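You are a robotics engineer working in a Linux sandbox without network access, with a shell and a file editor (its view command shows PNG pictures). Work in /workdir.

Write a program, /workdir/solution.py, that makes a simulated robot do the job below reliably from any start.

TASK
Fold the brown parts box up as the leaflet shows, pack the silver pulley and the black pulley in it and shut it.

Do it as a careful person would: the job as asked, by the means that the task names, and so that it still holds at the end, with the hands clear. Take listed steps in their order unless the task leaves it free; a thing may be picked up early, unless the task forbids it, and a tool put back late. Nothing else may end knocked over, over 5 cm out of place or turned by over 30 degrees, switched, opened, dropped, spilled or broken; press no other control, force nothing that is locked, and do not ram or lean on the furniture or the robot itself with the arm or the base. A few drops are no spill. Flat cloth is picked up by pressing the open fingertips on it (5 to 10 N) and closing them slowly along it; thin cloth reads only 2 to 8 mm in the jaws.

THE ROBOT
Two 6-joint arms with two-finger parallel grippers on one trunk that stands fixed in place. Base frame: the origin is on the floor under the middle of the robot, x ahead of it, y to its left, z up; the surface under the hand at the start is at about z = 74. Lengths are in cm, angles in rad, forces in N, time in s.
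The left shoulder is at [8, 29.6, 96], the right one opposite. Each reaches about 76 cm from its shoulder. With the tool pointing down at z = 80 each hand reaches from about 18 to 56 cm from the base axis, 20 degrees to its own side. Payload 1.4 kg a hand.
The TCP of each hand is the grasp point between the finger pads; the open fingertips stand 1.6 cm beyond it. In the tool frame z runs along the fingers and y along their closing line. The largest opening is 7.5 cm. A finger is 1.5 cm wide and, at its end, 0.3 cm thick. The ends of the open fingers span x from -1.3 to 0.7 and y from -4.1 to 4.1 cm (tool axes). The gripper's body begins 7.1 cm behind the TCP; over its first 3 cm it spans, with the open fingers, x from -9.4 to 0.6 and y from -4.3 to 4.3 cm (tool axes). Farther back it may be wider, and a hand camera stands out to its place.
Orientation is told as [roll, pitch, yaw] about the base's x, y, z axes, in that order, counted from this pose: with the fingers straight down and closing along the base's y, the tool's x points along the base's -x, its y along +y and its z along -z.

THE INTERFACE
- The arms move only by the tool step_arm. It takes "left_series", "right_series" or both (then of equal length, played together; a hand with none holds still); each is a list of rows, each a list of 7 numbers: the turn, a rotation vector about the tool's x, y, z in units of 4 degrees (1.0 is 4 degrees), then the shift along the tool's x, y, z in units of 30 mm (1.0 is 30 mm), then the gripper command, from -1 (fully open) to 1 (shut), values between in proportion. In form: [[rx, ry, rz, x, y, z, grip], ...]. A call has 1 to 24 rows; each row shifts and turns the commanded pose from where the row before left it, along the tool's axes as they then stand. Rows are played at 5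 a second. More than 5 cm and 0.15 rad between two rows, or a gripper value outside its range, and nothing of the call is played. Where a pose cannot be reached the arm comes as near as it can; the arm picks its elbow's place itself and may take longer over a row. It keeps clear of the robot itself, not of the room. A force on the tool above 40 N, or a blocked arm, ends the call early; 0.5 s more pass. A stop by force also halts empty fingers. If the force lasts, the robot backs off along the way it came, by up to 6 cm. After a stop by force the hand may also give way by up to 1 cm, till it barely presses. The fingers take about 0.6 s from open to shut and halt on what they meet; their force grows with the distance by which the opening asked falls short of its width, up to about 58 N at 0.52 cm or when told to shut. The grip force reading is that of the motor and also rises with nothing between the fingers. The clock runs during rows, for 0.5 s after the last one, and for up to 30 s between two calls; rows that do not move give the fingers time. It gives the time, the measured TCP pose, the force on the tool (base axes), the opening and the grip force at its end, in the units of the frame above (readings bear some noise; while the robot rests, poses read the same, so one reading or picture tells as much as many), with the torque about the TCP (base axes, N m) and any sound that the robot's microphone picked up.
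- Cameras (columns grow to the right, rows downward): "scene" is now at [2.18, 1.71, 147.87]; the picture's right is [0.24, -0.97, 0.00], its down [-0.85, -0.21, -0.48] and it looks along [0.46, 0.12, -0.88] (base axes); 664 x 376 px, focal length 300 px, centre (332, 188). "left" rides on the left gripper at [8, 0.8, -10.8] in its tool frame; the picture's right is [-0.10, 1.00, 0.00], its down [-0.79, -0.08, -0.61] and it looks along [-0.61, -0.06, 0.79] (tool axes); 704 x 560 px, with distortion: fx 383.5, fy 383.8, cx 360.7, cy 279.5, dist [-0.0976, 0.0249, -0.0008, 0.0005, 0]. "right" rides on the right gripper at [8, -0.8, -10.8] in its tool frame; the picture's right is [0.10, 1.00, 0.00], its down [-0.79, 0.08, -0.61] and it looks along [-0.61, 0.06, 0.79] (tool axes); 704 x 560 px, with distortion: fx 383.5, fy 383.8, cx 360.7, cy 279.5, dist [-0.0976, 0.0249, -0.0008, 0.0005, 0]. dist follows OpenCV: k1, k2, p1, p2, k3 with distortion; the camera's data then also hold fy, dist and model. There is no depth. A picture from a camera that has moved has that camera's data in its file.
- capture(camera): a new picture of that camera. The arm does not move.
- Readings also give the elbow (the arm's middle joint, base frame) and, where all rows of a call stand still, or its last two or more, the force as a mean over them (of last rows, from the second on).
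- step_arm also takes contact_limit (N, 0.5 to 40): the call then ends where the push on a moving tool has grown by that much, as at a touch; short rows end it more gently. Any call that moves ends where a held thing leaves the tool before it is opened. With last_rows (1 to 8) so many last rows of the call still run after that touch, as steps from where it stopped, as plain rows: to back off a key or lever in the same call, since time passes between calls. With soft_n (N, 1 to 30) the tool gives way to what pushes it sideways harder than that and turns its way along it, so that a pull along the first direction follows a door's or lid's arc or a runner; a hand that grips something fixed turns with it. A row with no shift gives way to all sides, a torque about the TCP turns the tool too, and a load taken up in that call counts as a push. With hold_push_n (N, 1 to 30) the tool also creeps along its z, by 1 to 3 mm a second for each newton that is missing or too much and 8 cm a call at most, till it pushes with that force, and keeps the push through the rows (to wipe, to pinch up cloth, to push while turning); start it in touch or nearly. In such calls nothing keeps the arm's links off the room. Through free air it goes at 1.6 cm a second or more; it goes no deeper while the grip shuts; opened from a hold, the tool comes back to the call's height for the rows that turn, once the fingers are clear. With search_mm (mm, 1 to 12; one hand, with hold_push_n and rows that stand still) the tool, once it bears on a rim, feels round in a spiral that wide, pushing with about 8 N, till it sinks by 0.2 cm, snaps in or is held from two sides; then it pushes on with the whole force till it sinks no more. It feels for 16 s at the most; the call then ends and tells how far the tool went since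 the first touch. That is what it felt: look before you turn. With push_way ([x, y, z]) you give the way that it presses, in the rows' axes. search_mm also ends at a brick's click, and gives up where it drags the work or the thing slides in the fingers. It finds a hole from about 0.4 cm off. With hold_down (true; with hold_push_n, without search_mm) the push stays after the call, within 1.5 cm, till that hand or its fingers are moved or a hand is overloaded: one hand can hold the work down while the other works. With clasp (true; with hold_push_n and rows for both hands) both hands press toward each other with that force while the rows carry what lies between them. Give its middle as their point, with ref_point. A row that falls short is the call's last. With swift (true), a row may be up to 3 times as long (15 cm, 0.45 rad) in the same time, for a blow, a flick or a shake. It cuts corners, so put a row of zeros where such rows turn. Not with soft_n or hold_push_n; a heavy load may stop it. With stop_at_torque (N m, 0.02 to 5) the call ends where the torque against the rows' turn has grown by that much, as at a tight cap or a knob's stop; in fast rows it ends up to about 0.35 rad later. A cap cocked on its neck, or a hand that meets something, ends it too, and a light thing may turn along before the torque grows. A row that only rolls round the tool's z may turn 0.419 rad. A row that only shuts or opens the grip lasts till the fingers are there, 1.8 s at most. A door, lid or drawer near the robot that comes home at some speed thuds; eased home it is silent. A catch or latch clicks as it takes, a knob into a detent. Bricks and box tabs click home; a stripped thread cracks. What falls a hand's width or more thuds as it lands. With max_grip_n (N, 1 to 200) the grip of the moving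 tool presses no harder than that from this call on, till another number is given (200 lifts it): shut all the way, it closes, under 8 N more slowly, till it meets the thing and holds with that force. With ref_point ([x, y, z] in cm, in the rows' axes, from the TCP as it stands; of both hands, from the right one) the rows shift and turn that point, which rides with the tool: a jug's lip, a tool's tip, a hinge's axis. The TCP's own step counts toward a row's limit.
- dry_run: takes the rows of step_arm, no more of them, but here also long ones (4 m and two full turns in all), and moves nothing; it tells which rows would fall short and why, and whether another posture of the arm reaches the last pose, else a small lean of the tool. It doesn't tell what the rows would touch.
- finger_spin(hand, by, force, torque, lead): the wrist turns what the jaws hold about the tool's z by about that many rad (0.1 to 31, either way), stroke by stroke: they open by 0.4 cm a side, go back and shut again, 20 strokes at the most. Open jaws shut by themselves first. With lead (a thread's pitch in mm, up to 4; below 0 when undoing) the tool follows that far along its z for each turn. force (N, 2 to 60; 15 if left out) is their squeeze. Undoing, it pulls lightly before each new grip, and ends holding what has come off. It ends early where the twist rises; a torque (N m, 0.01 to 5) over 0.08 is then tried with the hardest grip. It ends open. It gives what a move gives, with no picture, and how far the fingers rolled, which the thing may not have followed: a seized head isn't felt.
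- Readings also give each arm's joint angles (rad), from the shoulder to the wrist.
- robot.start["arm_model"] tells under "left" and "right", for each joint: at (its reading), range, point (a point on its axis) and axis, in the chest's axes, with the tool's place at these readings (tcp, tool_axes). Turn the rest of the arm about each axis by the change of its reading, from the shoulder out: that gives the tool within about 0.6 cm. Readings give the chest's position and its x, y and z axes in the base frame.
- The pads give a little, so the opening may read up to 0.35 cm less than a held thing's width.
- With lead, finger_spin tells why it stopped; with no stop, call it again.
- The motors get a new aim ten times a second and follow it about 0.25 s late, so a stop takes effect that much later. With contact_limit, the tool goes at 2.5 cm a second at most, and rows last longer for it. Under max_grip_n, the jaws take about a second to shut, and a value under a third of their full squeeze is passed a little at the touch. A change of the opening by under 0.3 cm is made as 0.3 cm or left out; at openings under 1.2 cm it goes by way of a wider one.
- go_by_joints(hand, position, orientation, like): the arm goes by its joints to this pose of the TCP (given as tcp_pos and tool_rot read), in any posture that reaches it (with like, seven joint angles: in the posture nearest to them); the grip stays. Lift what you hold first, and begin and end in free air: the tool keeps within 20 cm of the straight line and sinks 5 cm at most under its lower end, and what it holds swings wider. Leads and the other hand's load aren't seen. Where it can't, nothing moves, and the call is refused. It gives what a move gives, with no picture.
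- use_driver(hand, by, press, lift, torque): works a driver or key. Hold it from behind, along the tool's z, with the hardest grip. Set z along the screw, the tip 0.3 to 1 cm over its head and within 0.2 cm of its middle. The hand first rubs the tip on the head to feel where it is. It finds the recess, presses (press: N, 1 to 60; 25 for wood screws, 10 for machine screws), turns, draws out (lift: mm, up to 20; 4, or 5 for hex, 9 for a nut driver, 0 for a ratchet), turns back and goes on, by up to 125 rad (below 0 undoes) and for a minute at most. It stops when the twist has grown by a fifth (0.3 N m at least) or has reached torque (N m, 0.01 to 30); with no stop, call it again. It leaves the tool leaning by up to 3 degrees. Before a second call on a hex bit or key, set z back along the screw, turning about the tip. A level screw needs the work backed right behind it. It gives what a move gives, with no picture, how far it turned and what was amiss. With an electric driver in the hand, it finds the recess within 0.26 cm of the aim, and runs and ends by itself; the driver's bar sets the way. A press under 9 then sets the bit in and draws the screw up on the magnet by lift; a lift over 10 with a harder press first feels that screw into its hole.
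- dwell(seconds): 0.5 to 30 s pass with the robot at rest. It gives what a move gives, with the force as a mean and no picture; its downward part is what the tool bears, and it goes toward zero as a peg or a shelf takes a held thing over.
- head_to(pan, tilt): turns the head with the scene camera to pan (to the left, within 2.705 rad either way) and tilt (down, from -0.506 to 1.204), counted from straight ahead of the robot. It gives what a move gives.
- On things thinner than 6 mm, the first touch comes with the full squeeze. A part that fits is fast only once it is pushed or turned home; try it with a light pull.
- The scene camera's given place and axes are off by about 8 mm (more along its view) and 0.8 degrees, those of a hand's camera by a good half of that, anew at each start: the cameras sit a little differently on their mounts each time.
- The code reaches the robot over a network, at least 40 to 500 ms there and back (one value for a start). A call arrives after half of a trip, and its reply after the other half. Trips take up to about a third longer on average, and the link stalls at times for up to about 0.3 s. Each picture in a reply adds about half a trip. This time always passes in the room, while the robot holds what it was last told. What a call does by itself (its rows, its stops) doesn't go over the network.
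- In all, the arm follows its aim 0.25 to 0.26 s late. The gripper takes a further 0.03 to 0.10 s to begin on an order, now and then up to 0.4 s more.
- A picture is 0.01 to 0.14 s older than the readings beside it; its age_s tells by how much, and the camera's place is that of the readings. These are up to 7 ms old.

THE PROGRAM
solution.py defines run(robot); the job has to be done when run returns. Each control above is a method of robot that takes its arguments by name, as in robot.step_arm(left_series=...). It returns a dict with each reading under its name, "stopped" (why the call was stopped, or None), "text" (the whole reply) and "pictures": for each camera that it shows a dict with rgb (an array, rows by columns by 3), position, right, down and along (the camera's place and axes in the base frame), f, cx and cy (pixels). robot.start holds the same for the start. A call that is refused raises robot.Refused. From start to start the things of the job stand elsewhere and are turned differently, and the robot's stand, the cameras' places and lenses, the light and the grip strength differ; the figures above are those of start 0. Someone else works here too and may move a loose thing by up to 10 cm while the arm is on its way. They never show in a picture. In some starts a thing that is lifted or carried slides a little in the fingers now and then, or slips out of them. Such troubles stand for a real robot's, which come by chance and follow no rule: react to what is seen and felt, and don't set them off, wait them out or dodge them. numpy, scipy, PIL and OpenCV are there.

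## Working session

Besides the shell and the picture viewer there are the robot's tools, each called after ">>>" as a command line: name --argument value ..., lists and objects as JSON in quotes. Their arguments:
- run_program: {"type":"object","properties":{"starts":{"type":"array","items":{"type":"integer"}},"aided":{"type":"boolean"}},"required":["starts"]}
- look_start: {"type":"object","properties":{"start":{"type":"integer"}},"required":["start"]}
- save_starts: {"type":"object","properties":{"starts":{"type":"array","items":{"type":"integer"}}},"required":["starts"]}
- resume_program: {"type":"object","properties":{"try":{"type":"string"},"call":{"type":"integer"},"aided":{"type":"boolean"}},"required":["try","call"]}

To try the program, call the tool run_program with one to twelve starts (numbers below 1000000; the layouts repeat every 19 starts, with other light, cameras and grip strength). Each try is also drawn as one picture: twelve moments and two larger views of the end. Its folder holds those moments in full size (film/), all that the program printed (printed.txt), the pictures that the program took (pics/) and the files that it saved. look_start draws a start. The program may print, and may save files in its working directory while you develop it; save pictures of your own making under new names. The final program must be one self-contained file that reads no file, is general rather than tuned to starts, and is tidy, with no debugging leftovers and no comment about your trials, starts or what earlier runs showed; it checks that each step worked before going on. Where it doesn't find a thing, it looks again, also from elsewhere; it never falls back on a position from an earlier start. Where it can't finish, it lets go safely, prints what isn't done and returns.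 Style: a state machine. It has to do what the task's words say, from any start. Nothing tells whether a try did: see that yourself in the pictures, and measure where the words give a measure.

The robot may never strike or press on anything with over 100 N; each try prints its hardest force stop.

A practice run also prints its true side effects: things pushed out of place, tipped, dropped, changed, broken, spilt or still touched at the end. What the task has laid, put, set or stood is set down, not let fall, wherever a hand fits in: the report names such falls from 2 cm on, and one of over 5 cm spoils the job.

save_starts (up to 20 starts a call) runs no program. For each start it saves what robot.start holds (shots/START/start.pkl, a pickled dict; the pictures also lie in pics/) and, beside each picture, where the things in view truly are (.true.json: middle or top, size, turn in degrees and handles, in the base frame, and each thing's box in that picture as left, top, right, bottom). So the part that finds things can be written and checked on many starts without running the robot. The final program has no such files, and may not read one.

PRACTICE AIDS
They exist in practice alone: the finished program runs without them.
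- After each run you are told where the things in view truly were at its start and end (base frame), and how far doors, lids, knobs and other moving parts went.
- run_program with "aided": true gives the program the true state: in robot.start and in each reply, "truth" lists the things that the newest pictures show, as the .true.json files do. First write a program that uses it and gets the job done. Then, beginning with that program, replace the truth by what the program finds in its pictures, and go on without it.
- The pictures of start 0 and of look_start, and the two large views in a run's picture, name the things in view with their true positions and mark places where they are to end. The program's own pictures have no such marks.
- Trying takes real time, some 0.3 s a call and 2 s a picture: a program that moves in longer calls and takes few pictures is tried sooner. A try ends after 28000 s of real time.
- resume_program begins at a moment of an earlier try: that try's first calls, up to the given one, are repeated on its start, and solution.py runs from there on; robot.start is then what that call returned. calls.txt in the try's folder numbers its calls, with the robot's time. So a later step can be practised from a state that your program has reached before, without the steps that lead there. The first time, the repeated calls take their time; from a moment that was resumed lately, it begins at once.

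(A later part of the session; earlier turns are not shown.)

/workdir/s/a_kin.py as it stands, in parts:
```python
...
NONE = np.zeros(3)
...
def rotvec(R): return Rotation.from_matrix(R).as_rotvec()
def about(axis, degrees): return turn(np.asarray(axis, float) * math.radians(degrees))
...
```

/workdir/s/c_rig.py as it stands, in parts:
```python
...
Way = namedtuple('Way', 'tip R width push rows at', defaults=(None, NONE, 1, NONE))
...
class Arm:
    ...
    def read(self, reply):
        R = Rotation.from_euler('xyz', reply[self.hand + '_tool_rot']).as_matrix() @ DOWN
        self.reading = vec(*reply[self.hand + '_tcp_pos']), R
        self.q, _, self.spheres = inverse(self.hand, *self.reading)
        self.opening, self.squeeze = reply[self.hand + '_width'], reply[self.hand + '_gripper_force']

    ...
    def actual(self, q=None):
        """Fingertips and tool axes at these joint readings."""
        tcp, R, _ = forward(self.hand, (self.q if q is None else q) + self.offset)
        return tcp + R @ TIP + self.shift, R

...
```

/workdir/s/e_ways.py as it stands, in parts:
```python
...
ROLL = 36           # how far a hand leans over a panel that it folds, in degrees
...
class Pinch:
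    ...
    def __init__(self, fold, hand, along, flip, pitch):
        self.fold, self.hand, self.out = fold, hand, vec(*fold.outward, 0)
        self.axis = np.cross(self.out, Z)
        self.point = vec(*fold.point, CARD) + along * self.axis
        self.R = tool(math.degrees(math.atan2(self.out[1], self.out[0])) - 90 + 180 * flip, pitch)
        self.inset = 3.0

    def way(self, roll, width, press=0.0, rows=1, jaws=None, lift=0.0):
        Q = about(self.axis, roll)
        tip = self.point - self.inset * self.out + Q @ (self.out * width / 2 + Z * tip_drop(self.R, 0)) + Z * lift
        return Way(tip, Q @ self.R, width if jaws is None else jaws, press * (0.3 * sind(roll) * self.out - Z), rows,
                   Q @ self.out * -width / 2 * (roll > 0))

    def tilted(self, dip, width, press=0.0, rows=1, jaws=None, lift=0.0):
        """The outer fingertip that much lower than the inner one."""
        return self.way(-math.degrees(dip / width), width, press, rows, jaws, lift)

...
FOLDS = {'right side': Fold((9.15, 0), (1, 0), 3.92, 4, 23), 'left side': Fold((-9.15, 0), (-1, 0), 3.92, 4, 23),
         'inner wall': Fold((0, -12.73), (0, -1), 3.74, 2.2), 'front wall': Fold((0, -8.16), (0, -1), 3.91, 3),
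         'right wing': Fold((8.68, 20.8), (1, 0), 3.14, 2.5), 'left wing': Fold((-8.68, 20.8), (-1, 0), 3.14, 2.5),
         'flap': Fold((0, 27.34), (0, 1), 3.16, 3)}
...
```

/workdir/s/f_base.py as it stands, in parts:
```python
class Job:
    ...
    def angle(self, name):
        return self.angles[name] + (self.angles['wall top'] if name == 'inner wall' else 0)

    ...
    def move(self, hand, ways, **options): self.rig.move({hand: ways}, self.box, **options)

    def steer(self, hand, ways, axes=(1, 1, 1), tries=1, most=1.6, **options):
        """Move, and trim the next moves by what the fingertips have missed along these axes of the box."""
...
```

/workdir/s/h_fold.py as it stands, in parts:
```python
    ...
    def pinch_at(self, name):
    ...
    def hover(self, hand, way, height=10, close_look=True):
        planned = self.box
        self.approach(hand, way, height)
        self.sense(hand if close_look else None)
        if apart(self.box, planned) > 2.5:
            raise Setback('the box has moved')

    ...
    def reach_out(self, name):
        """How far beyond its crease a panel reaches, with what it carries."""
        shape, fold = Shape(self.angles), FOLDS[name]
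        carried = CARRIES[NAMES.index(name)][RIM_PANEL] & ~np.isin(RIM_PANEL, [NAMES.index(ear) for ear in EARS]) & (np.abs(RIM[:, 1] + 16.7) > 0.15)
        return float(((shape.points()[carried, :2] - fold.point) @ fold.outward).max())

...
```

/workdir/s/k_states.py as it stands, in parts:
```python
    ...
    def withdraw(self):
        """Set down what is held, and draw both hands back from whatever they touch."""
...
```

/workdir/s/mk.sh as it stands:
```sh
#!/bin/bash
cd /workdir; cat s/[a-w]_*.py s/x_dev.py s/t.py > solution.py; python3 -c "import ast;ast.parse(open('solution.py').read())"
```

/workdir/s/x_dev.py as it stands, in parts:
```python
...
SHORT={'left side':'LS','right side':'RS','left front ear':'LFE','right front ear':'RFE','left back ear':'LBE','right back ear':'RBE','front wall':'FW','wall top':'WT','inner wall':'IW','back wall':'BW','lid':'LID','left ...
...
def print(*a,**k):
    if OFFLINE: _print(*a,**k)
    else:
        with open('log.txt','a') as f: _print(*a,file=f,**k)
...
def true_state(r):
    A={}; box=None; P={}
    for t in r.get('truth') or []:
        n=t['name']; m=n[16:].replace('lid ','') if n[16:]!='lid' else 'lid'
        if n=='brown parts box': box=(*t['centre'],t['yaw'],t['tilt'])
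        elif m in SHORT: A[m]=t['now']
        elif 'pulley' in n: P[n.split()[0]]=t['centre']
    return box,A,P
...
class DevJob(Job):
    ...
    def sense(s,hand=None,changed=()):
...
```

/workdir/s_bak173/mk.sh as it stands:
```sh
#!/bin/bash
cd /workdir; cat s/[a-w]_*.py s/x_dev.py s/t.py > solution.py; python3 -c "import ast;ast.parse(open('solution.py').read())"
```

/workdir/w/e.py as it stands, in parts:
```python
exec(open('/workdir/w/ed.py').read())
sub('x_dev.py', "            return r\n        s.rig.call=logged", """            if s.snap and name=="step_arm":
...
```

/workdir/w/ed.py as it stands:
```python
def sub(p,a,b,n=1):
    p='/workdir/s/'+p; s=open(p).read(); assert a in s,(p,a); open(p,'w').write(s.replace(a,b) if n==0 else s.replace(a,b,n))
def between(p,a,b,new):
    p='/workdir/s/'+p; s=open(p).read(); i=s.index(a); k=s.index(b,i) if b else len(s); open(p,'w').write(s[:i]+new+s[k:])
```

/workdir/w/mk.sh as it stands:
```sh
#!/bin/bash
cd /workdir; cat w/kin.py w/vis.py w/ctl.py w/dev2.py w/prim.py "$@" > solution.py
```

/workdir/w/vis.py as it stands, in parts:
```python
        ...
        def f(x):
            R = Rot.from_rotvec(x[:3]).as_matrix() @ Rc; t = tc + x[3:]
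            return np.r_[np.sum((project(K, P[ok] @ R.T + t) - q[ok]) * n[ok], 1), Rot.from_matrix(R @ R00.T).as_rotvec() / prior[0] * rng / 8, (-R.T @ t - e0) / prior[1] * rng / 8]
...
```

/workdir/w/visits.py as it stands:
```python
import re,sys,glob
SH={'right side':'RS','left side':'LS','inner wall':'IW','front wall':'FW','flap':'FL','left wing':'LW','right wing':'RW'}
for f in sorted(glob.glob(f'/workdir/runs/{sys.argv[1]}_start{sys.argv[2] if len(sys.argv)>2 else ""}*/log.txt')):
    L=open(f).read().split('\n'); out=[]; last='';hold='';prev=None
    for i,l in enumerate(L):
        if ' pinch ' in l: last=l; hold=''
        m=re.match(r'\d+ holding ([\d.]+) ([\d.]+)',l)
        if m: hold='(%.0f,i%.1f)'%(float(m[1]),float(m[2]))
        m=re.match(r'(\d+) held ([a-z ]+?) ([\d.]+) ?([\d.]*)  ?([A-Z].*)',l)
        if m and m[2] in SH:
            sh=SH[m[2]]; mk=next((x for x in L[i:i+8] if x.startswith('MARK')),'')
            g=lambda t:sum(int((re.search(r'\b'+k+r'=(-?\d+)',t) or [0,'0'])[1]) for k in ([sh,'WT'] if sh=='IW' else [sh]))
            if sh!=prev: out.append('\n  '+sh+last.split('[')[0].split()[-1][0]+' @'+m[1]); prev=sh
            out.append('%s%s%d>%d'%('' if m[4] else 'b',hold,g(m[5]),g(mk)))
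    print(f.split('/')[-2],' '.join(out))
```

>>> run_program --starts '[21,24,28,30]' --aided true

```text
start 21: the program ran to its end; ended at 218 s after 96 calls; force stops 0; side effects: none; picture: runs/176_start21/film.png
truly, at the start (base frame, cm): brown parts box middle [37.2, 2.9, 74.1], turned 18.0 degrees; silver pulley middle [39.9, -32.5, 75.3], turned 57.0 degrees; brown parts box inside top [37.1, 3.1, 74.3], turned 18.0 degrees; black pulley middle [21.5, -23.1, 75.3], turned 36.0 degrees; brown parts box left side middle [26.6, -0.4, 74.1], turned to 0.0 degrees (shut 90.0, open 0.0); brown parts box left back ear middle [23.6, 9.1, 74.1], turned to 0.0 degrees (shut 90.0, open 0.0); brown parts box back wall middle [34.1, 12.6, 74.1], turned to -0.0 degrees (shut 90.0, open 0.0); brown parts box left front ear middle [29.7, -10.2, 74.1], turned to 0.0 degrees (shut 90.0, open 0.0); brown parts box left lid wing middle [21.4, 18.9, 74.1], turned to 0.0 degrees (shut 90.0, open 0.0); brown parts box front wall middle [40.3, -6.7, 74.1], turned to -0.0 degrees (shut 90.0, open 0.0); brown parts box lid middle [31.2, 21.7, 74.1], turned to 0.0 degrees (shut 90.0, open 0.0); brown parts box wall top middle [41.0, -8.9, 74.1], turned to 0.0 degrees (shut 90.0, open 0.0); brown parts box right side middle [47.8, 6.3, 74.1], turned to 0.0 degrees (shut 90.0, open 0.0); brown parts box inner wall middle [41.7, -11.0, 74.1], turned to 0.0 degrees (shut 90.0, open 0.0); brown parts box right back ear middle [44.7, 15.9, 74.1], turned to 0.0 degrees (shut 90.0, open 0.0); brown parts box right front ear middle [50.9, -3.4, 74.1], turned to 0.0 degrees (shut 90.0, open 0.0)
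truly, at the end (base frame, cm): brown parts box middle [37.2, 2.9, 74.1], turned 18.0 degrees; silver pulley middle [39.9, -32.5, 75.3], turned 57.0 degrees; brown parts box inside top [37.1, 3.1, 74.3], turned 18.0 degrees; black pulley middle [21.5, -23.1, 75.3], turned 36.0 degrees; brown parts box lid flap middle [28.4, 30.5, 74.1], turned to 0.0 degrees (shut 90.0, open 0.0); brown parts box lid middle [31.2, 21.7, 74.1], turned to 0.0 degrees (shut 90.0, open 0.0); brown parts box right lid wing middle [40.8, 25.1, 74.1], turned to 0.0 degrees (shut 90.0, open 0.0); brown parts box left lid wing middle [21.4, 18.9, 74.1], turned to 0.0 degrees (shut 90.0, open 0.0); brown parts box back wall middle [34.1, 12.6, 74.1], turned to -0.0 degrees (shut 90.0, open 0.0); brown parts box right back ear middle [44.7, 15.9, 74.1], turned to 0.0 degrees (shut 90.0, open 0.0); brown parts box left front ear middle [29.7, -10.2, 74.1], turned to 0.0 degrees (shut 90.0, open 0.0); brown parts box left back ear middle [23.6, 9.1, 74.1], turned to 0.0 degrees (shut 90.0, open 0.0); brown parts box inner wall middle [41.7, -11.0, 74.1], turned to 0.0 degrees (shut 90.0, open 0.0); brown parts box wall top middle [41.0, -8.9, 74.1], turned to 0.0 degrees (shut 90.0, open 0.0)
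truly, parts that move: brown parts box left side turns from 90 (shut) to 0 (open) degrees: 0 at the start, 0 to 0 on the way, 0 at the end; brown parts box left back ear turns from 90 (shut) to 0 (open) degrees: 0 at the start, 0 to 0 on the way, 0 at the end; brown parts box back wall turns from 90 (shut) to 0 (open) degrees: -0 at the start, -0 to -0 on the way, -0 at the end; brown parts box left front ear turns from 90 (shut) to 0 (open) degrees: 0 at the start, 0 to 0 on the way, 0 at the end; brown parts box left lid wing turns from 90 (shut) to 0 (open) degrees: 0 at the start, 0 to 0 on the way, 0 at the end; brown parts box front wall turns from 90 (shut) to 0 (open) degrees: -0 at the start, -0 to -0 on the way, -0 at the end; brown parts box lid turns from 90 (shut) to 0 (open) degrees: 0 at the start, 0 to 0 on the way, 0 at the end; brown parts box wall top turns from 90 (shut) to 0 (open) degrees: 0 at the start, 0 to 0 on the way, 0 at the end

start 24: the program ran to its end; ended at 2971 s after 962 calls; force stops 2, the hardest at 40 N; side effects: none; picture: runs/176_start24/film.png
truly, at the start (base frame, cm): brown parts box middle [40.6, 9.6, 74.1], turned -15.0 degrees; silver pulley middle [52.7, -13.5, 75.3], turned 71.0 degrees; brown parts box inside top [40.6, 9.7, 74.3], turned -15.0 degrees; black pulley middle [32.7, -10.7, 75.3], turned -24.0 degrees; brown parts box left side middle [29.9, 12.5, 74.1], turned to 0.0 degrees (shut 90.0, open 0.0); brown parts box left back ear middle [32.6, 22.2, 74.1], turned to 0.0 degrees (shut 90.0, open 0.0); brown parts box back wall middle [43.3, 19.3, 74.1], turned to -0.0 degrees (shut 90.0, open 0.0); brown parts box left lid wing middle [36.1, 31.5, 74.1], turned to 0.0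 degrees (shut 90.0, open 0.0); brown parts box lid middle [45.8, 28.6, 74.1], turned to 0.0 degrees (shut 90.0, open 0.0); brown parts box left front ear middle [27.2, 2.6, 74.1], turned to 0.0 degrees (shut 90.0, open 0.0); brown parts box front wall middle [37.9, -0.2, 74.1], turned to -0.0 degrees (shut 90.0, open 0.0); brown parts box right side middle [51.3, 6.6, 74.1], turned to 0.0 degrees (shut 90.0, open 0.0); brown parts box right back ear middle [54.0, 16.3, 74.1], turned to 0.0 degrees (shut 90.0, open 0.0); brown parts box wall top middle [37.3, -2.4, 74.1], turned to 0.0 degrees (shut 90.0, open 0.0); brown parts box inner wall middle [36.7, -4.6, 74.1], turned to 0.0 degrees (shut 90.0, open 0.0); brown parts box right lid wing middle [55.7, 26.1, 74.1], turned to 0.0 degrees (shut 90.0, open 0.0)
truly, at the end (base frame, cm): brown parts box middle [42.4, 8.5, 74.2], turned -4.0 degrees; silver pulley middle [29.4, -24.0, 75.3], turned 71.0 degrees; brown parts box inside top [42.5, 8.6, 74.3], turned -4.0 degrees; black pulley middle [41.1, -23.9, 75.3], turned -24.0 degrees; brown parts box left lid wing middle [33.6, 29.1, 74.2], turned to 0.1 degrees (shut 90.0, open 0.0); brown parts box lid flap middle [44.3, 37.3, 74.2], turned to 0.0 degrees (shut 90.0, open 0.0); brown parts box lid middle [43.7, 28.1, 74.2], turned to -0.0 degrees (shut 90.0, open 0.0); brown parts box left back ear middle [32.0, 19.2, 74.2], turned to 0.6 degrees (shut 90.0, open 0.0); brown parts box back wall middle [43.1, 18.6, 74.2], turned to 0.0 degrees (shut 90.0, open 0.0); brown parts box right lid wing middle [53.9, 27.7, 74.2], turned to 0.1 degrees (shut 90.0, open 0.0); brown parts box right back ear middle [52.9, 17.8, 76.1], turned to -14.7 degrees (shut 90.0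, open 0.0); brown parts box left side middle [31.4, 9.2, 74.2], turned to 0.1 degrees (shut 90.0, open 0.0)
truly, parts that move: brown parts box left side turns from 90 (shut) to 0 (open) degrees: 0 at the start, 0 to 1.2 on the way, 0.1 at the end; brown parts box left back ear turns from 90 (shut) to 0 (open) degrees: 0 at the start, 0 to 0.6 on the way, 0.6 at the end; brown parts box back wall turns from 90 (shut) to 0 (open) degrees: -0 at the start, -0 to 0.1 on the way, 0 at the end; brown parts box left lid wing turns from 90 (shut) to 0 (open) degrees: 0 at the start, 0 to 0.1 on the way, 0.1 at the end; brown parts box lid turns from 90 (shut) to 0 (open) degrees: 0 at the start, -0.2 to 0 on the way, -0 at the end; brown parts box left front ear turns from 90 (shut) to 0 (open) degrees: 0 at the start, 0 to 0.3 on the way, 0.2 at the end; brown parts box front wall turns from 90 (shut) to 0 (open) degrees: -0 at the start, -0 to 0.3 on the way, 0.1 at the end; brown parts box right side turns from 90 (shut) to 0 (open) degrees: 0 at the start, 0 to 148.6 on the way, 87.7 at the end

start 28: the program ran to its end; ended at 1167 s after 448 calls; force stops 4, the hardest at 40 N; side effects: none; picture: runs/176_start28/film.png
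truly, at the start (base frame, cm): brown parts box middle [41.4, 28.2, 74.1], turned -21.0 degrees; silver pulley middle [54.1, -6.5, 75.3], turned -109.0 degrees; brown parts box inside top [41.4, 28.4, 74.3], turned -21.0 degrees; black pulley middle [30.1, -6.8, 75.3], turned 94.0 degrees; brown parts box left side middle [31.0, 32.1, 74.1], turned to 0.0 degrees (shut 90.0, open 0.0); brown parts box left front ear middle [27.4, 22.5, 74.1], turned to 0.0 degrees (shut 90.0, open 0.0); brown parts box left back ear middle [34.5, 41.5, 74.1], turned to 0.0 degrees (shut 90.0, open 0.0); brown parts box front wall middle [37.8, 18.7, 74.1], turned to -0.0 degrees (shut 90.0, open 0.0); brown parts box back wall middle [44.9, 37.7, 74.1], turned to -0.0 degrees (shut 90.0, open 0.0); brown parts box wall top middle [37.0, 16.6, 74.1], turned to 0.0 degrees (shut 90.0, open 0.0); brown parts box inner wall middle [36.2, 14.5, 74.1], turned to 0.0 degrees (shut 90.0, open 0.0); brown parts box right side middle [51.8, 24.3, 74.1], turned to 0.0 degrees (shut 90.0, open 0.0); brown parts box left lid wing middle [38.9, 50.5, 74.1], turned to 0.0 degrees (shut 90.0, open 0.0); brown parts box right front ear middle [48.1, 14.7, 74.1], turned to 0.0 degrees (shut 90.0, open 0.0); brown parts box lid middle [48.3, 46.7, 74.1], turned to 0.0 degrees (shut 90.0, open 0.0); brown parts box right back ear middle [55.3, 33.7, 74.1], turned to 0.0 degrees (shut 90.0, open 0.0)
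truly, at the end (base frame, cm): brown parts box middle [43.6, 8.3, 74.2], turned 7.0 degrees; silver pulley middle [32.1, -25.7, 75.3], turned -109.0 degrees; brown parts box inside top [43.6, 8.5, 74.3], turned 7.0 degrees; black pulley middle [43.7, -25.6, 75.3], turned 94.0 degrees; brown parts box lid flap middle [40.2, 37.0, 74.2], turned to 0.1 degrees (shut 90.0, open 0.0); brown parts box left lid wing middle [31.1, 27.0, 74.2], turned to 0.1 degrees (shut 90.0, open 0.0); brown parts box lid middle [41.3, 27.9, 74.1], turned to -0.0 degrees (shut 90.0, open 0.0); brown parts box left back ear middle [31.4, 17.0, 74.2], turned to 0.4 degrees (shut 90.0, open 0.0); brown parts box right lid wing middle [51.3, 29.4, 74.2], turned to 0.1 degrees (shut 90.0, open 0.0); brown parts box back wall middle [42.4, 18.4, 74.1], turned to -0.0 degrees (shut 90.0, open 0.0); brown parts box right back ear middle [51.9, 19.4, 76.1], turned to -5.6 degrees (shut 90.0, open 0.0); brown parts box left side middle [32.6, 7.0, 74.2], turned to 0.0 degrees (shut 90.0, open 0.0)
truly, parts that move: brown parts box left side turns from 90 (shut) to 0 (open) degrees: 0 at the start, 0 to 1.1 on the way, 0 at the end; brown parts box left front ear turns from 90 (shut) to 0 (open) degrees: 0 at the start, 0 to 0.2 on the way, 0.2 at the end; brown parts box left back ear turns from 90 (shut) to 0 (open) degrees: 0 at the start, 0 to 0.5 on the way, 0.4 at the end; brown parts box front wall turns from 90 (shut) to 0 (open) degrees: -0 at the start, -0 to 0.2 on the way, 0.1 at the end; brown parts box back wall turns from 90 (shut) to 0 (open) degrees: -0 at the start, -0 to 0.1 on the way, -0 at the end; brown parts box wall top turns from 90 (shut) to 0 (open) degrees: 0 at the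 start, 0 to 0 on the way, -0 at the end; brown parts box inner wall turns from 90 (shut) to 0 (open) degrees: 0 at the start, 0 to 0 on the way, 0 at the end; brown parts box right side turns from 90 (shut) to 0 (open) degrees: 0 at the start, 0 to 143.4 on the way, 85 at the end

start 30: the program ran to its end; ended at 2005 s after 697 calls; force stops 2, the hardest at 40 N; side effects: none; picture: runs/176_start30/film.png
truly, at the start (base frame, cm): brown parts box middle [47.7, 7.2, 74.1], turned 7.0 degrees; silver pulley middle [63.7, -22.3, 75.3], turned -145.0 degrees; brown parts box inside top [47.7, 7.3, 74.3], turned 7.0 degrees; black pulley middle [45.5, -20.2, 75.3], turned -8.0 degrees; brown parts box left back ear middle [35.5, 15.8, 74.1], turned to 0.0 degrees (shut 90.0, open 0.0); brown parts box left side middle [36.7, 5.8, 74.1], turned to 0.0 degrees (shut 90.0, open 0.0); brown parts box left lid wing middle [35.2, 25.8, 74.1], turned to 0.0 degrees (shut 90.0, open 0.0); brown parts box back wall middle [46.5, 17.2, 74.1], turned to -0.0 degrees (shut 90.0, open 0.0); brown parts box left front ear middle [38.0, -4.3, 74.1], turned to 0.0 degrees (shut 90.0, open 0.0); brown parts box lid middle [45.4, 26.8, 74.1], turned to 0.0 degrees (shut 90.0, open 0.0); brown parts box front wall middle [49.0, -2.9, 74.1], turned to -0.0 degrees (shut 90.0, open 0.0); brown parts box wall top middle [49.2, -5.2, 74.1], turned to 0.0 degrees (shut 90.0, open 0.0); brown parts box inner wall middle [49.5, -7.4, 74.1], turned to 0.0 degrees (shut 90.0, open 0.0); brown parts box right back ear middle [57.5, 18.5, 74.1], turned to 0.0 degrees (shut 90.0, open 0.0); brown parts box lid flap middle [44.3, 35.9, 74.1], turned to 0.0 degrees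 (shut 90.0, open 0.0); brown parts box right side middle [58.8, 8.5, 74.1], turned to 0.0 degrees (shut 90.0, open 0.0)
truly, at the end (base frame, cm): brown parts box middle [39.3, 13.2, 74.2], turned 27.0 degrees; silver pulley middle [37.3, -25.0, 75.3], turned -145.0 degrees; brown parts box inside top [39.3, 13.3, 74.3], turned 27.0 degrees; black pulley middle [48.9, -25.0, 75.3], turned -9.0 degrees; brown parts box lid flap middle [26.0, 38.8, 74.2], turned to 0.0 degrees (shut 90.0, open 0.0); brown parts box lid middle [30.3, 30.7, 74.2], turned to -0.0 degrees (shut 90.0, open 0.0); brown parts box right lid wing middle [39.2, 35.6, 74.2], turned to 0.1 degrees (shut 90.0, open 0.0); brown parts box left lid wing middle [21.1, 26.3, 74.2], turned to 0.0 degrees (shut 90.0, open 0.0); brown parts box right back ear middle [43.3, 26.5, 76.1], turned to -11.1 degrees (shut 90.0, open 0.0); brown parts box back wall middle [34.7, 22.2, 74.2], turned to -0.0 degrees (shut 90.0, open 0.0); brown parts box left back ear middle [26.3, 17.8, 76.1], turned to -1.4 degrees (shut 90.0, open 0.0); brown parts box right side middle [47.6, 17.5, 76.1], turned to 86.8 degrees (shut 90.0, open 0.0); brown parts box left side middle [31.0, 8.9, 76.1], turned to 82.5 degrees (shut 90.0, open 0.0)
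truly, parts that move: brown parts box left back ear turns from 90 (shut) to 0 (open) degrees: 0 at the start, -8.4 to 0.1 on the way, -1.4 at the end; brown parts box left side turns from 90 (shut) to 0 (open) degrees: 0 at the start, -0.2 to 138.2 on the way, 82.5 at the end; brown parts box left lid wing turns from 90 (shut) to 0 (open) degrees: 0 at the start, 0 to 0.1 on the way, 0 at the end; brown parts box back wall turns from 90 (shut) to 0 (open) degrees: -0 at the start, -0 to 0.2 on the way, -0 at the end; brown parts box left front ear turns from 90 (shut) to 0 (open) degrees: 0 at the start, -8.4 to 0.1 on the way, -1.4 at the end; brown parts box lid turns from 90 (shut) to 0 (open) degrees: 0 at the start, -0.2 to 0 on the way, -0 at the end; brown parts box front wall turns from 90 (shut) to 0 (open) degrees: -0 at the start, -0 to 0.2 on the way, 0.1 at the end; brown parts box wall top turns from 90 (shut) to 0 (open) degrees: 0 at the start, 0 to 0 on the way, -0 at the end
```

```bash
cd /workdir; cp -r s s_bak176; for d in runs/176_*; do echo $d; grep -h "^MARK.*>\|^not done\|too many\|Error" $d/log.txt $d/printed.txt | awk '{printf "%s:%s%s ", $2,$4,$5}'; echo; done; python3 w/visits.py 176
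```

```text
runs/176_start21
6:learnthe done::thehands, 
runs/176_start24
6:learnthe 48:clearthe 89:centrethe 164:raisethe done::thesides, 
runs/176_start28
6:learnthe 49:clearthe 89:centrethe 169:raisethe done::thesides, 
runs/176_start30
6:learnthe 51:clearthe 90:centrethe 182:raisethe done::thesides, 
176_start21 
176_start24 
  RSl @172 b0>0 b0>0 b0>0 b0>3 b46>24 (36,i3.0)46>24 (36,i3.0)61>32 123>73 134>80 149>89 
  LSl @374 b0>0 b0>0 b0>0 b0>0 b0>0 b0>0 b0>0 b0>0 b0>0 b0>0 b0>0 b0>0 b0>0 b0>0 b0>0 b0>0 b0>0 b0>0 b0>0 b0>0
176_start28 
  RSl @177 b0>3 b7>6 b48>25 (41,i3.3)100>58 136>81 142>85 143>86 
  LSl @365 b0>0 b0>0 b0>0
176_start30 
  RSl @203 b0>0 b0>0 b0>0 b3>5 b44>22 (34,i3.3)73>42 (53,i2.6)126>74 147>87 
  LSl @307 b42>20 
  RSl @340 145>87 
  LSl @371 (30,i3.1)75>42 124>74 135>80 130>80 135>80 130>80 135>80 133>80 135>80 135>80 135>81 135>81 138>82 136>82 136>82 136>82 135>82 135>82 137>82 135>82
```

```bash
cd /workdir; cut -c1-150 runs/176_start21/log.txt | head -30; for s in 24 28 30; do echo == $s; grep -h "catch\|force\|NOTE\|pinch\|^raise" runs/176_start$s/log.txt | sed 's/pinch //; s/; the commanded.*//; s/(the readings.*//' | grep -v "^raise the sides: the move" | awk '/catch/{printf " [%s %s %s]",$3,$4,$5; next}{printf "\n%s",substr($0,1,100)}' | head -24; done
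```

```text
6 pulleys [array([ 38.5, -33.5]), array([ 20. , -23.5])] 
MARK 6 > learn the hands t=10  B(37.2,2.9,74.1,18.0,0)
9 sighting left 0.79 [ 1.37 -0.25  0.59] [-1.93 -0.03  3.65] 
11 sighting left 0.98 [-0.69 -0.09  0.15] [ 0.65  0.22 -0.36] 
13 sighting left 0.92 [-0.2   0.61 -0.83] [ 0.91  1.08 -0.32] 
16 sighting left 0.94 [0.48 0.51 0.43] [0.57 0.85 0.11] 
18 sighting left 0.98 [-0.41  0.8  -0.31] [ 0.54  1.4  -0.47] 
21 sighting left 0.71 [-0.47  0.09 -0.16] [ 0.05  0.47 -0.57] 
23 sighting left 0.98 [ 0.31  0.34 -0.19] [0.38 0.54 0.07] 
   NOTE 24 left hand out of reach, approached as far as the arm can: row 11 (row 11: the arm would meet the robot's body; short by 0.4 cm and 0.07 rad
learn the hands: the move was cut short (out of reach)
MARK 24 setback t=59  B(37.2,2.9,74.1,18.0,0)
   NOTE 25 left hand out of reach, approached as far as the arm can: row 6 (row 6: the arm would meet the robot's body; short by 1.2 cm and 0.0 rad)
31 sighting left 0.88 [-0.2  -0.39  0.17] [-0.35  0.04 -0.13] 
33 sighting left 0.97 [-0.22 -0.53  0.12] [-0.66  0.02 -0.2 ] 
35 sighting left 0.77 [-0.41  0.17 -0.46] [ 0.36  0.79 -0.22] 
38 sighting left 0.94 [ 0.05 -0.46  0.26] [-1.24 -0.01 -0.1 ] 
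41 sighting left 0.68 [-0.24  0.09 -0.09] [-0.13  0.42 -0.06] 
44 sighting left 0.97 [0.13 0.07 0.12] [-0.3  -0.13 -0.2 ] 
46 sighting left 0.98 [ 0.28  0.28 -0.07] [0.08 0.12 0.11] 
   NOTE 47 left hand out of reach, approached as far as the arm can: row 11 (row 11: the arm would meet the robot's body; short by 0.3 cm and 0.07 rad
learn the hands: the move was cut short (out of reach)
MARK 47 setback t=110  B(37.2,2.9,74.1,18.0,0)
   NOTE 48 left hand out of reach, approached as far as the arm can: row 6 (row 6: the arm would meet the robot's body; short by 1.2 cm and 0.0 rad)
54 sighting left 0.89 [-0.1  -0.38  0.24] [-0.44  0.   -0.14] 
56 sighting left 0.97 [-0.29 -0.58  0.09] [-0.56  0.09 -0.35] 
58 sighting left 0.77 [-0.38  0.16 -0.43] [ 0.3   0.76 -0.24] 
61 sighting left 0.93 [ 0.18 -0.42  0.23] [-1.25 -0.02 -0.07] 
64 sighting left 0.67 [-0.23  0.08 -0.07] [-0.32  0.42 -0.19] 
67 sighting left 0.97 [0.18 0.08 0.15] [-0.34 -0.23 -0.22] 
== 24

164 right side left [9.15 4.   0.3 ] 0.0  [0.34 0.1 20.1]
175 right side left [9.15 4.   0.3 ] 0.0  [0.34 0.54 23.1] [0.24 -0.08 18.9]
   NOTE 187 stopped in row 1 (left hand): the force on the tool passed its limit at 40 N 
197 right side left [9.15 4.   0.3 ] 0.0  [0.34 0.14 21.1]
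208 right side left [9.15 4.   0.3 ] 0.0  [0.34 0.14 18.4]
219 right side left [9.15 4.   0.3 ] 0.0  [0.34 0.1 20.3]
230 right side left [9.15 4.   0.3 ] 0.0  [0.34 0.12 22.0]
242 right side left [9.15 4.   0.3 ] 0.0 
255 right side left [9.15 4.   0.3 ] 0.0 
269 right side left [9.15 4.   0.3 ] 0.0 
   NOTE 278 stopped in row 10 (left hand): the force on the tool passed its limit at 40 N 
317 right side left [9.15 4.   0.3 ] 0.0 
333 right side left [9.15 4.   0.3 ] 0.0 
350 right side left [9.15 4.   0.3 ] 0.0 
366 left side left [-9.15  4.    0.3 ] 0.0  [0.34 0.18 20.3]
377 left side left [-9.15  4.    0.3 ] 12.0  [0.34 0.68 13.1] [0.24 0.58 16.1] [0.42 0.71 9.1] [0.16 0.51 18.4]
402 left side left [-9.15  2.    0.3 ] 12.0  [0.34 0.53 18.6] [0.24 0.62 17.6] [0.42 0.77 7.9] [0.16 0.61 17.3]
426 left side right [-9.15 -4.    0.3 ] -24.0  [0.34 0.68 12.4] [0.24 0.48 16.5] [0.42 0.74 8.7] [0.16 0.56 16.5]
451 left side left [-9.15  0.    0.3 ] 22.0  [0.34 0.64 15.1] [0.24 0.62 14.2] [0.42 0.76 6.9] [0.16 0.62 12.1]
500 left side left [-9.15  4.    0.3 ] 12.0  [0.34 0.57 16.7] [0.24 0.7 9.7] [0.42 0.77 9.9] [0.16 0.49 17.3]
524 left side left [-9.15  4.    0.3 ] 12.0  [0.34 0.61 15.0] [0.24 0.5 14.7] [0.42 0.72 7.6] [0.16 0.53 19.0]
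548 left side right [-9.15 -4.    0.3 ] -24.0  [0.34 0.49 14.3] [0.24 0.55 14.3] [0.42 0.77 6.7] [0.16 0.47 15.6]
573 left side left [-9.15  2.    0.3 ] 22.0  [0.34 0.59 13.4] [0.24 0.71 13.5] [0.42 0.76 5.8] [0.16 0.72 12.0]
== 28

169 right side left [9.15 4.   0.3 ] 0.0  [0.34 0.13 19.3]
180 right side left [9.15 4.   0.3 ] 0.0  [0.34 0.22 23.9]
191 right side left [9.15 4.   0.3 ] 0.0  [0.34 0.24 20.4]
203 right side left [9.15 4.   0.3 ] 0.0 
   NOTE 213 stopped in row 10 (left hand): the force on the tool passed its limit at 40 N 
223 right side left [9.15 4.   0.3 ] 0.0 
237 right side left [9.15 4.   0.3 ] 0.0 
253 right side left [9.15 4.   0.3 ] 0.0 
269 left side left [-9.15 -4.    0.3 ] -24.0  [0.34 0.63 15.4] [0.24 0.68 8.7] [0.42 0.75 7.0] [0.16 0.2 20.6]
   NOTE 289 stopped in row 4 (left hand): the force on the tool passed its limit at 40 N 
299 left side left [-9.15 -4.    0.3 ] -24.0  [0.34 0.56 15.8] [0.24 0.7 8.5] [0.42 0.75 8.6] [0.16 0.25 23.7]
   NOTE 319 stopped in row 4 (left hand): the force on the tool passed its limit at 40 N 
329 right side left [9.15 4.   0.3 ] -12.0 
344 left side left [-9.15 -4.    0.3 ] -24.0  [0.34 0.58 14.2] [0.24 0.56 19.1] [0.42 0.85 3.9] [0.16 0.46 14.6]
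368 left side left [-9.15 -2.    0.3 ] -24.0  [0.34 0.44 12.7] [0.24 0.7 11.6] [0.42 0.73 8.7] [0.16 0.2 18.9]
414 left side left [-9.15  4.    0.3 ] -12.0  [0.34 0.44 16.3]
425 left side left [-9.15  0.    0.3 ] -24.0  [0.34 0.8 3.6] [0.24 0.66 11.4] [0.42 0.75 6.5] [0.16 0.2 20.1]
   NOTE 445 stopped in row 4 (left hand): the force on the tool passed its limit at 40 N == 30

182 right side left [9.15 4.   0.3 ] -12.0  [0.34 0.5 19.8] [0.24 0.5 20.6] [0.42 0.56 18.0] [0.16 0.5 15.1]
206 right side left [9.15 4.   0.3 ] -12.0  [0.34 0.5 14.0] [0.24 0.37 19.9]
221 right side left [9.15 4.   0.3 ] 0.0  [0.34 0.37 24.2]
232 right side left [9.15 4.   0.3 ] 0.0  [0.34 0.08 24.0]
243 right side left [9.15 4.   0.3 ] 0.0  [0.34 0.39 20.0]
255 right side left [9.15 4.   0.3 ] 0.0 
268 right side left [9.15 4.   0.3 ] 0.0 
282 right side left [9.15 4.   0.3 ] 0.0 
298 left side left [-9.15 -2.    0.3 ] 0.0  [0.34 0.34 24.7]
310 left side left [-9.15 -4.    0.3 ] 0.0  [0.34 0.66 11.5]
   NOTE 318 stopped in row 5 (left hand): the force on the tool passed its limit at 40 N 
328 right side left [9.15 4.   0.3 ] 0.0 
344 left side left [-9.15 -4.    0.3 ] 0.0 
   NOTE 352 stopped in row 4 (left hand): the force on the tool passed its limit at 40 N 
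362 left side left [-9.15 -4.    0.3 ] 0.0 
374 left side left [-9.15 -4.    0.3 ] 0.0 
389 left side left [-9.15 -4.    0.3 ] 0.0 
404 left side left [-9.15 -4.    0.3 ] 0.0 
419 left side left [-9.15 -4.    0.3 ] 0.0 
436 left side left [-9.15 -4.    0.3 ] 0.0 
452 left side left [-9.15 -4.    0.3 ] 0.0 
468 left side left [-9.15 -4.    0.3 ] 0.0 
484 left side left [-9.15 -4.    0.3 ] 0.0 
```

```bash
cd /workdir; python3 - <<'E'
exec(open('/workdir/w/ed.py').read())
sub('e_ways.py',"        self.inset = 3.0\n","        self.inset, self.level = 3.0, 0.0       # level: the roll that the pressing arm reads when it stands level\n")
sub('e_ways.py',"""        Q = about(self.axis, roll)
        tip = self.point""","""        Q = about(self.axis, roll + self.level)
        tip = self.point""")
E
cat > s/t.py <<'E'


def pop(self,pinch,name,press=26,p0=13,dip=0.3,dip2=0.2,stop=0.03,g1=23,P=9,top=(0,4,8,12),feel=2):
    fold=FOLDS[name]; hand=pinch.hand; arm=self.arms[hand]; L=fold.length
    pinch.inset=2.4; span=2.4+L; pinch.level=0
    clear=self.reach_out(name)+0.7-L
    def sliding(aside, lift, push=NONE, rows=1):
        way = pinch.tilted(0.5, span, lift=lift)
        return Way(way.tip + pinch.out * aside, way.R, span, push, rows)
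    def A():
        a=true_state(self.r)[1]; return a.get(name,-1)+(a.get('wall top',0) if name=='inner wall' else 0)
    def E(): return math.degrees(rotvec(arm.actual()[1]@arm.goal[1].T)@self.box.R@pinch.axis)
    def S(): return ' %.0f(%.2f g%.0f e%.1f F%.0f)'%(A(),L-arm.opening,arm.squeeze,E(),np.linalg.norm(self.r[hand+'_ft_force']))
    self.steer(hand,[sliding(clear,1.2),sliding(clear,1.2,rows=2)],max_grip_n=200)
    self.move(hand,[sliding(clear,0,-Z*3,4),sliding(-0.5,0,-Z*3-pinch.out*3,5)])
    pinch.inset=2.8; out='feel'
    for _ in range(feel):
        self.move(hand,[pinch.tilted(0.3,span,24,4),pinch.tilted(0.3,span,24,2)]); pinch.level+=E(); out+=' %.1f'%pinch.level
    ways=[]
    for w in np.linspace(span,L+stop,9):
        pinch.inset=w-L+0.4; ways.append(pinch.tilted(dip,w,p0,rows=1 if ways else 4))
    self.move(hand,ways+[pinch.tilted(dip2,w,press,5)],max_grip_n=30)
    self.move(hand,[pinch.tilted(dip2,w,press,rows,L-0.9) for rows in (4,2)],max_grip_n=g1); out+=S()+' |'
    for r in top:
        if arm.squeeze<5: break
        way=pinch.way(r,L,press,2,jaws=L-0.9)
        self.move(hand,[way._replace(push=way.push-pinch.out*P)]); out+=S()
    self.move(hand,[pinch.way(0,L,press,3,jaws=L+0.5),pinch.way(0,L+0.5,0,3),pinch.way(0,L+0.5,lift=3),pinch.way(0,6,lift=7)],max_grip_n=200)
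    return out+' rest %.1f'%A()
def pops(j,name,variants):
    p=j.pinch_at(name); j.hover(p.hand,p.way(0,5,lift=7))
    for k in variants:
        if j.angle(name)>5: break
        try:
            out=pop(j,p,name,**k)
            print('POP',SHORT[name],k,out)
            j.sense(p.hand,[(name,0,30)])
        except Setback as e: print('POP',k,str(e)[:90]); j.withdraw(); j.sense(); p=j.pinch_at(name); j.hover(p.hand,p.way(0,5,lift=7))
def run(robot):
    j=DevJob(robot,'176_start24',164); j.trust=True
    V=[dict(dip2=0.3),dict(dip2=0.2),dict(dip2=0.1,dip=0.25)]
    for n in ('right side','left side','right wing','left wing','flap','inner wall'): pops(j,n,V)
E
sh s/mk.sh
```

```text
(no output)
```

>>> resume_program --try "176_start24" --call 164 --aided true

```text
start 24: the program ran to its end; ended at 1276 s after 285 calls; force stops 1, the hardest at 40 N; side effects: none; picture: runs/177_start24/film.png
truly, at the start (base frame, cm): brown parts box middle [40.6, 9.6, 74.1], turned -15.0 degrees; silver pulley middle [52.7, -13.5, 75.3], turned 71.0 degrees; brown parts box inside top [40.6, 9.7, 74.3], turned -15.0 degrees; black pulley middle [32.7, -10.7, 75.3], turned -24.0 degrees; brown parts box left side middle [29.9, 12.5, 74.1], turned to 0.0 degrees (shut 90.0, open 0.0); brown parts box left back ear middle [32.6, 22.2, 74.1], turned to 0.0 degrees (shut 90.0, open 0.0); brown parts box back wall middle [43.3, 19.3, 74.1], turned to -0.0 degrees (shut 90.0, open 0.0); brown parts box left lid wing middle [36.1, 31.5, 74.1], turned to 0.0 degrees (shut 90.0, open 0.0); brown parts box lid middle [45.8, 28.6, 74.1], turned to 0.0 degrees (shut 90.0, open 0.0); brown parts box left front ear middle [27.2, 2.6, 74.1], turned to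 0.0 degrees (shut 90.0, open 0.0); brown parts box front wall middle [37.9, -0.2, 74.1], turned to -0.0 degrees (shut 90.0, open 0.0); brown parts box right side middle [51.3, 6.6, 74.1], turned to 0.0 degrees (shut 90.0, open 0.0); brown parts box right back ear middle [54.0, 16.3, 74.1], turned to 0.0 degrees (shut 90.0, open 0.0); brown parts box wall top middle [37.3, -2.4, 74.1], turned to 0.0 degrees (shut 90.0, open 0.0); brown parts box inner wall middle [36.7, -4.6, 74.1], turned to 0.0 degrees (shut 90.0, open 0.0); brown parts box right lid wing middle [55.7, 26.1, 74.1], turned to 0.0 degrees (shut 90.0, open 0.0)
truly, at the end (base frame, cm): brown parts box middle [38.6, 13.1, 74.2], turned -6.0 degrees; silver pulley middle [29.4, -24.0, 75.3], turned 71.0 degrees; brown parts box inside top [38.7, 13.3, 74.3], turned -6.0 degrees; black pulley middle [41.1, -23.9, 75.3], turned -24.0 degrees; brown parts box inner wall middle [37.2, -1.5, 74.2], turned to 0.3 degrees (shut 90.0, open 0.0); brown parts box wall top middle [37.4, 0.8, 74.2], turned to -0.1 degrees (shut 90.0, open 0.0); brown parts box front wall middle [37.6, 3.1, 74.2], turned to -0.1 degrees (shut 90.0, open 0.0); brown parts box left front ear middle [26.6, 4.0, 74.2], turned to 0.3 degrees (shut 90.0, open 0.0); brown parts box right front ear middle [48.7, 1.8, 74.2], turned to 0.1 degrees (shut 90.0, open 0.0); brown parts box left side middle [27.6, 14.2, 74.2], turned to 0.1 degrees (shut 90.0, open 0.0); brown parts box right side middle [49.7, 12.0, 74.2], turned to 0.0 degrees (shut 90.0, open 0.0); brown parts box back wall middle [39.6, 23.2, 74.2], turned to 0.0 degrees (shut 90.0, open 0.0); brown parts box left back ear middle [28.6, 24.2, 74.2], turned to 0.9 degrees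 (shut 90.0, open 0.0); brown parts box right back ear middle [50.7, 22.0, 74.2], turned to 0.9 degrees (shut 90.0, open 0.0); brown parts box lid middle [40.6, 32.8, 74.1], turned to 0.0 degrees (shut 90.0, open 0.0); brown parts box left lid wing middle [30.5, 34.0, 74.2], turned to 0.3 degrees (shut 90.0, open 0.0)
truly, parts that move: brown parts box left side turns from 90 (shut) to 0 (open) degrees: 0 at the start, -0.1 to 0.4 on the way, 0.1 at the end; brown parts box left back ear turns from 90 (shut) to 0 (open) degrees: 0 at the start, 0 to 1.1 on the way, 0.9 at the end; brown parts box back wall turns from 90 (shut) to 0 (open) degrees: -0 at the start, -0.1 to 0.1 on the way, 0 at the end; brown parts box left lid wing turns from 90 (shut) to 0 (open) degrees: 0 at the start, -0.5 to 0.3 on the way, 0.3 at the end; brown parts box lid turns from 90 (shut) to 0 (open) degrees: 0 at the start, -0.1 to 0.1 on the way, 0 at the end; brown parts box left front ear turns from 90 (shut) to 0 (open) degrees: 0 at the start, 0 to 0.4 on the way, 0.3 at the end; brown parts box front wall turns from 90 (shut) to 0 (open) degrees: -0 at the start, -0.2 to 0.1 on the way, -0.1 at the end; brown parts box right side turns from 90 (shut) to 0 (open) degrees: 0 at the start, -0.1 to 1 on the way, 0 at the end
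```

```bash
cd /workdir; d=$(ls -d runs/* | tail -1); echo $d; grep -h "POP\|pinch\|Error" $d/log.txt $d/printed.txt | cut -c1-250
```

```text
runs/177_start24
164 pinch right side left [9.15 4.   0.3 ] 0.0 
POP RS {'dip2': 0.3} feel 0.9 1.4 -0(0.88 g0 e1.1 F26) | rest 0.0
POP {'dip2': 0.2} the move was cut short (stopped in row 3 (left hand): the force on the tool passed its lim
187 pinch right side left [9.15 4.   0.3 ] 0.0 
POP RS {'dip2': 0.1, 'dip': 0.25} feel 0.8 1.6 0(0.80 g5 e-0.7 F26) | rest 0.0
199 pinch left side left [-9.15  4.    0.3 ] 0.0 
POP LS {'dip2': 0.3} feel 1.4 2.5 -0(0.77 g4 e1.4 F28) | rest 0.1
POP LS {'dip2': 0.2} feel 1.5 2.3 0(-0.03 g19 e-1.9 F25) | 0(0.90 g1 e-6.5 F12) rest 0.0
POP LS {'dip2': 0.1, 'dip': 0.25} feel 1.0 1.7 0(0.81 g8 e0.0 F27) | 0(0.94 g0 e-1.9 F19) rest 0.1
294 pinch right wing left [ 8.68 23.3   0.3 ] 0.0 
POP RW {'dip2': 0.3} feel 0.1 0.1 0(0.57 g17 e-0.4 F25) | 0(0.58 g16 e-6.5 F24) 4(0.59 g15 e-6.6 F25) 6(0.59 g15 e-6.2 F23) 0(0.90 g0 e-6.5 F21) rest 0.0
POP RW {'dip2': 0.2} feel 1.1 2.0 -0(0.80 g4 e0.5 F25) | rest 0.1
POP RW {'dip2': 0.1, 'dip': 0.25} feel 0.4 0.8 2(-0.01 g20 e-1.2 F26) | 4(-0.01 g18 e-2.4 F23) 8(0.02 g23 e-2.0 F24) 12(0.40 g22 e-1.6 F19) 16(0.41 g22 e-1.7 F18) rest 0.3
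332 pinch left wing left [-8.68 18.3   0.3 ] 0.0 
POP LW {'dip2': 0.3} feel 2.1 3.5 -0(0.98 g0 e1.5 F27) | rest 0.1
POP LW {'dip2': 0.2} feel 1.9 3.3 0(0.50 g23 e0.1 F28) | 0(0.92 g0 e-3.3 F13) rest -0.2
POP LW {'dip2': 0.1, 'dip': 0.25} feel 1.9 3.6 0(0.81 g6 e-1.7 F26) | 0(0.97 g0 e-2.9 F17) rest 0.3
365 pinch flap left [-3.   27.34  0.3 ] 0.0 
POP FL {'dip2': 0.3} feel 0.8 1.1 0(-0.06 g20 e0.0 F27) | 2(-0.01 g22 e-3.7 F28) 8(0.00 g21 e-2.2 F28) 12(0.01 g20 e-2.4 F29) 16(0.38 g19 e-1.9 F24) rest 1.4
POP FL {'dip2': 0.2} feel 0.4 0.5 2(-0.08 g20 e-0.6 F27) | 4(-0.04 g18 e-3.4 F28) 9(-0.03 g21 e-2.1 F28) 14(0.00 g21 e-2.2 F29) 18(0.04 g18 e-2.3 F26) rest 2.9
POP FL {'dip2': 0.1, 'dip': 0.25} feel 0.5 1.0 4(-0.13 g19 e-1.5 F26) | 4(-0.12 g19 e-3.5 F27) 11(-0.09 g22 e-1.8 F28) 15(-0.06 g21 e-1.5 F27) 18(0.37 g22 e-1.0 F26) rest 4.1
407 pinch inner wall left [ -1.1  -12.73   0.3 ] 0.0 
POP IW {'dip2': 0.3} feel 0.1 0.1 0(0.43 g21 e-0.1 F25) | 0(0.65 g10 e-5.2 F22) 4(0.65 g10 e-5.3 F24) 8(0.65 g9 e-5.1 F23) 0(0.85 g0 e-4.4 F21) rest 0.1
POP IW {'dip2': 0.2} feel 0.1 0.0 1(0.03 g21 e-1.2 F25) | 0(0.62 g13 e-5.5 F21) 4(0.62 g13 e-6.4 F24) 7(0.62 g13 e-6.6 F23) 0(0.88 g0 e-6.6 F22) rest 0.0
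POP IW {'dip2': 0.1, 'dip': 0.25} feel -0.0 -0.0 1(-0.06 g20 e-1.8 F26) | 2(0.06 g22 e-3.4 F24) 6(0.07 g22 e-2.9 F26) 10(0.09 g21 e-3.1 F24) 15(0.13 g18 e-2.6 F23) rest 0.2
```

```bash
cd /workdir; python3 - <<'E'
exec(open('/workdir/w/ed.py').read())
sub('e_ways.py',"        self.inset, self.level = 3.0, 0.0       # level: the roll that the pressing arm reads when it stands level\n","        self.inset = 3.0\n")
sub('e_ways.py',"about(self.axis, roll + self.level)","about(self.axis, roll)")
E
cat > s/t.py <<'E'


def pop(self,pinch,name,press=26,P=9,r0=-5,r1=4,fast=1.5,slow=1.2,rows=2):
    fold=FOLDS[name]; hand=pinch.hand; arm=self.arms[hand]; L=fold.length
    span=min(7.4,L+3.5); pinch.inset=span-L
    clear=self.reach_out(name)+0.7-L
    def sliding(aside, lift, push=NONE, rows=1):
        way = pinch.way(r0, span, lift=lift)
        return Way(way.tip + pinch.out * aside, way.R, span, push, rows)
    def A():
        a=true_state(self.r)[1]; return a.get(name,-1)+(a.get('wall top',0) if name=='inner wall' else 0)
    def E(): return math.degrees(rotvec(arm.actual()[1]@arm.goal[1].T)@self.box.R@pinch.axis)
    def S(): return ' %.0f(i%.2f g%.0f e%.1f F%.0f)'%(A(),arm.opening-L,arm.squeeze,E(),np.linalg.norm(self.r[hand+'_ft_force']))
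    def way(roll,inset,rows,P=P):
        pinch.inset=inset; r=math.radians(max(roll,0)); width=inset*math.cos(r)+math.sqrt(L*L-(inset*math.sin(r))**2)
        w=pinch.way(roll,width,press,rows); return w._replace(push=w.push-pinch.out*P)
    self.steer(hand,[sliding(clear,1.2),sliding(clear,1.2,rows=2)],max_grip_n=200)
    self.move(hand,[sliding(clear,0,-Z*3,4),sliding(-0.5,0,-Z*3-pinch.out*3,5)])
    i0=span-L
    self.move(hand,[way(r0,i0,4,3),way(r0,i0-0.6,3)],max_grip_n=40); out=S()
    for st in np.array_split(np.linspace(0,1,7)[1:],3):
        self.move(hand,[way(r0+t*(r1-r0),i0-0.6-fast*t,rows) for t in st]); out+=S()
    out+=' |'
    for st in np.array_split(np.linspace(0,1,9)[1:],4):
        if arm.squeeze<3: break
        self.move(hand,[way(r1+t*(ROLL-r1),i0-0.6-fast-slow*t,rows) for t in st]); out+=S()
    r=ROLL*(arm.squeeze>3); w=arm.opening
    self.move(hand,[pinch.way(r,w,press,3,jaws=w+1),pinch.way(r,w+1,0,4),pinch.way(0.8*r,w+1,lift=3),pinch.way(0,6,lift=7)],max_grip_n=200)
    return out+' rest %.1f'%A()
def pops(j,name,variants):
    p=j.pinch_at(name); j.hover(p.hand,p.way(0,5,lift=7))
    for k in variants:
        if j.angle(name)>5: break
        try:
            out=pop(j,p,name,**k)
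            print('POP',SHORT[name],k,out)
            j.sense(p.hand,[(name,0,30)])
        except Setback as e: print('POP',k,str(e)[:90]); j.withdraw(); j.sense(); p=j.pinch_at(name); j.hover(p.hand,p.way(0,5,lift=7))
def run(robot):
    j=DevJob(robot,'176_start24',164); j.trust=True
    V=[dict(),dict(r0=-7,r1=2,P=11)]
    for n in ('right side','left side','right wing','left wing'): pops(j,n,V)
E
sh s/mk.sh
```

```text
(no output)
```

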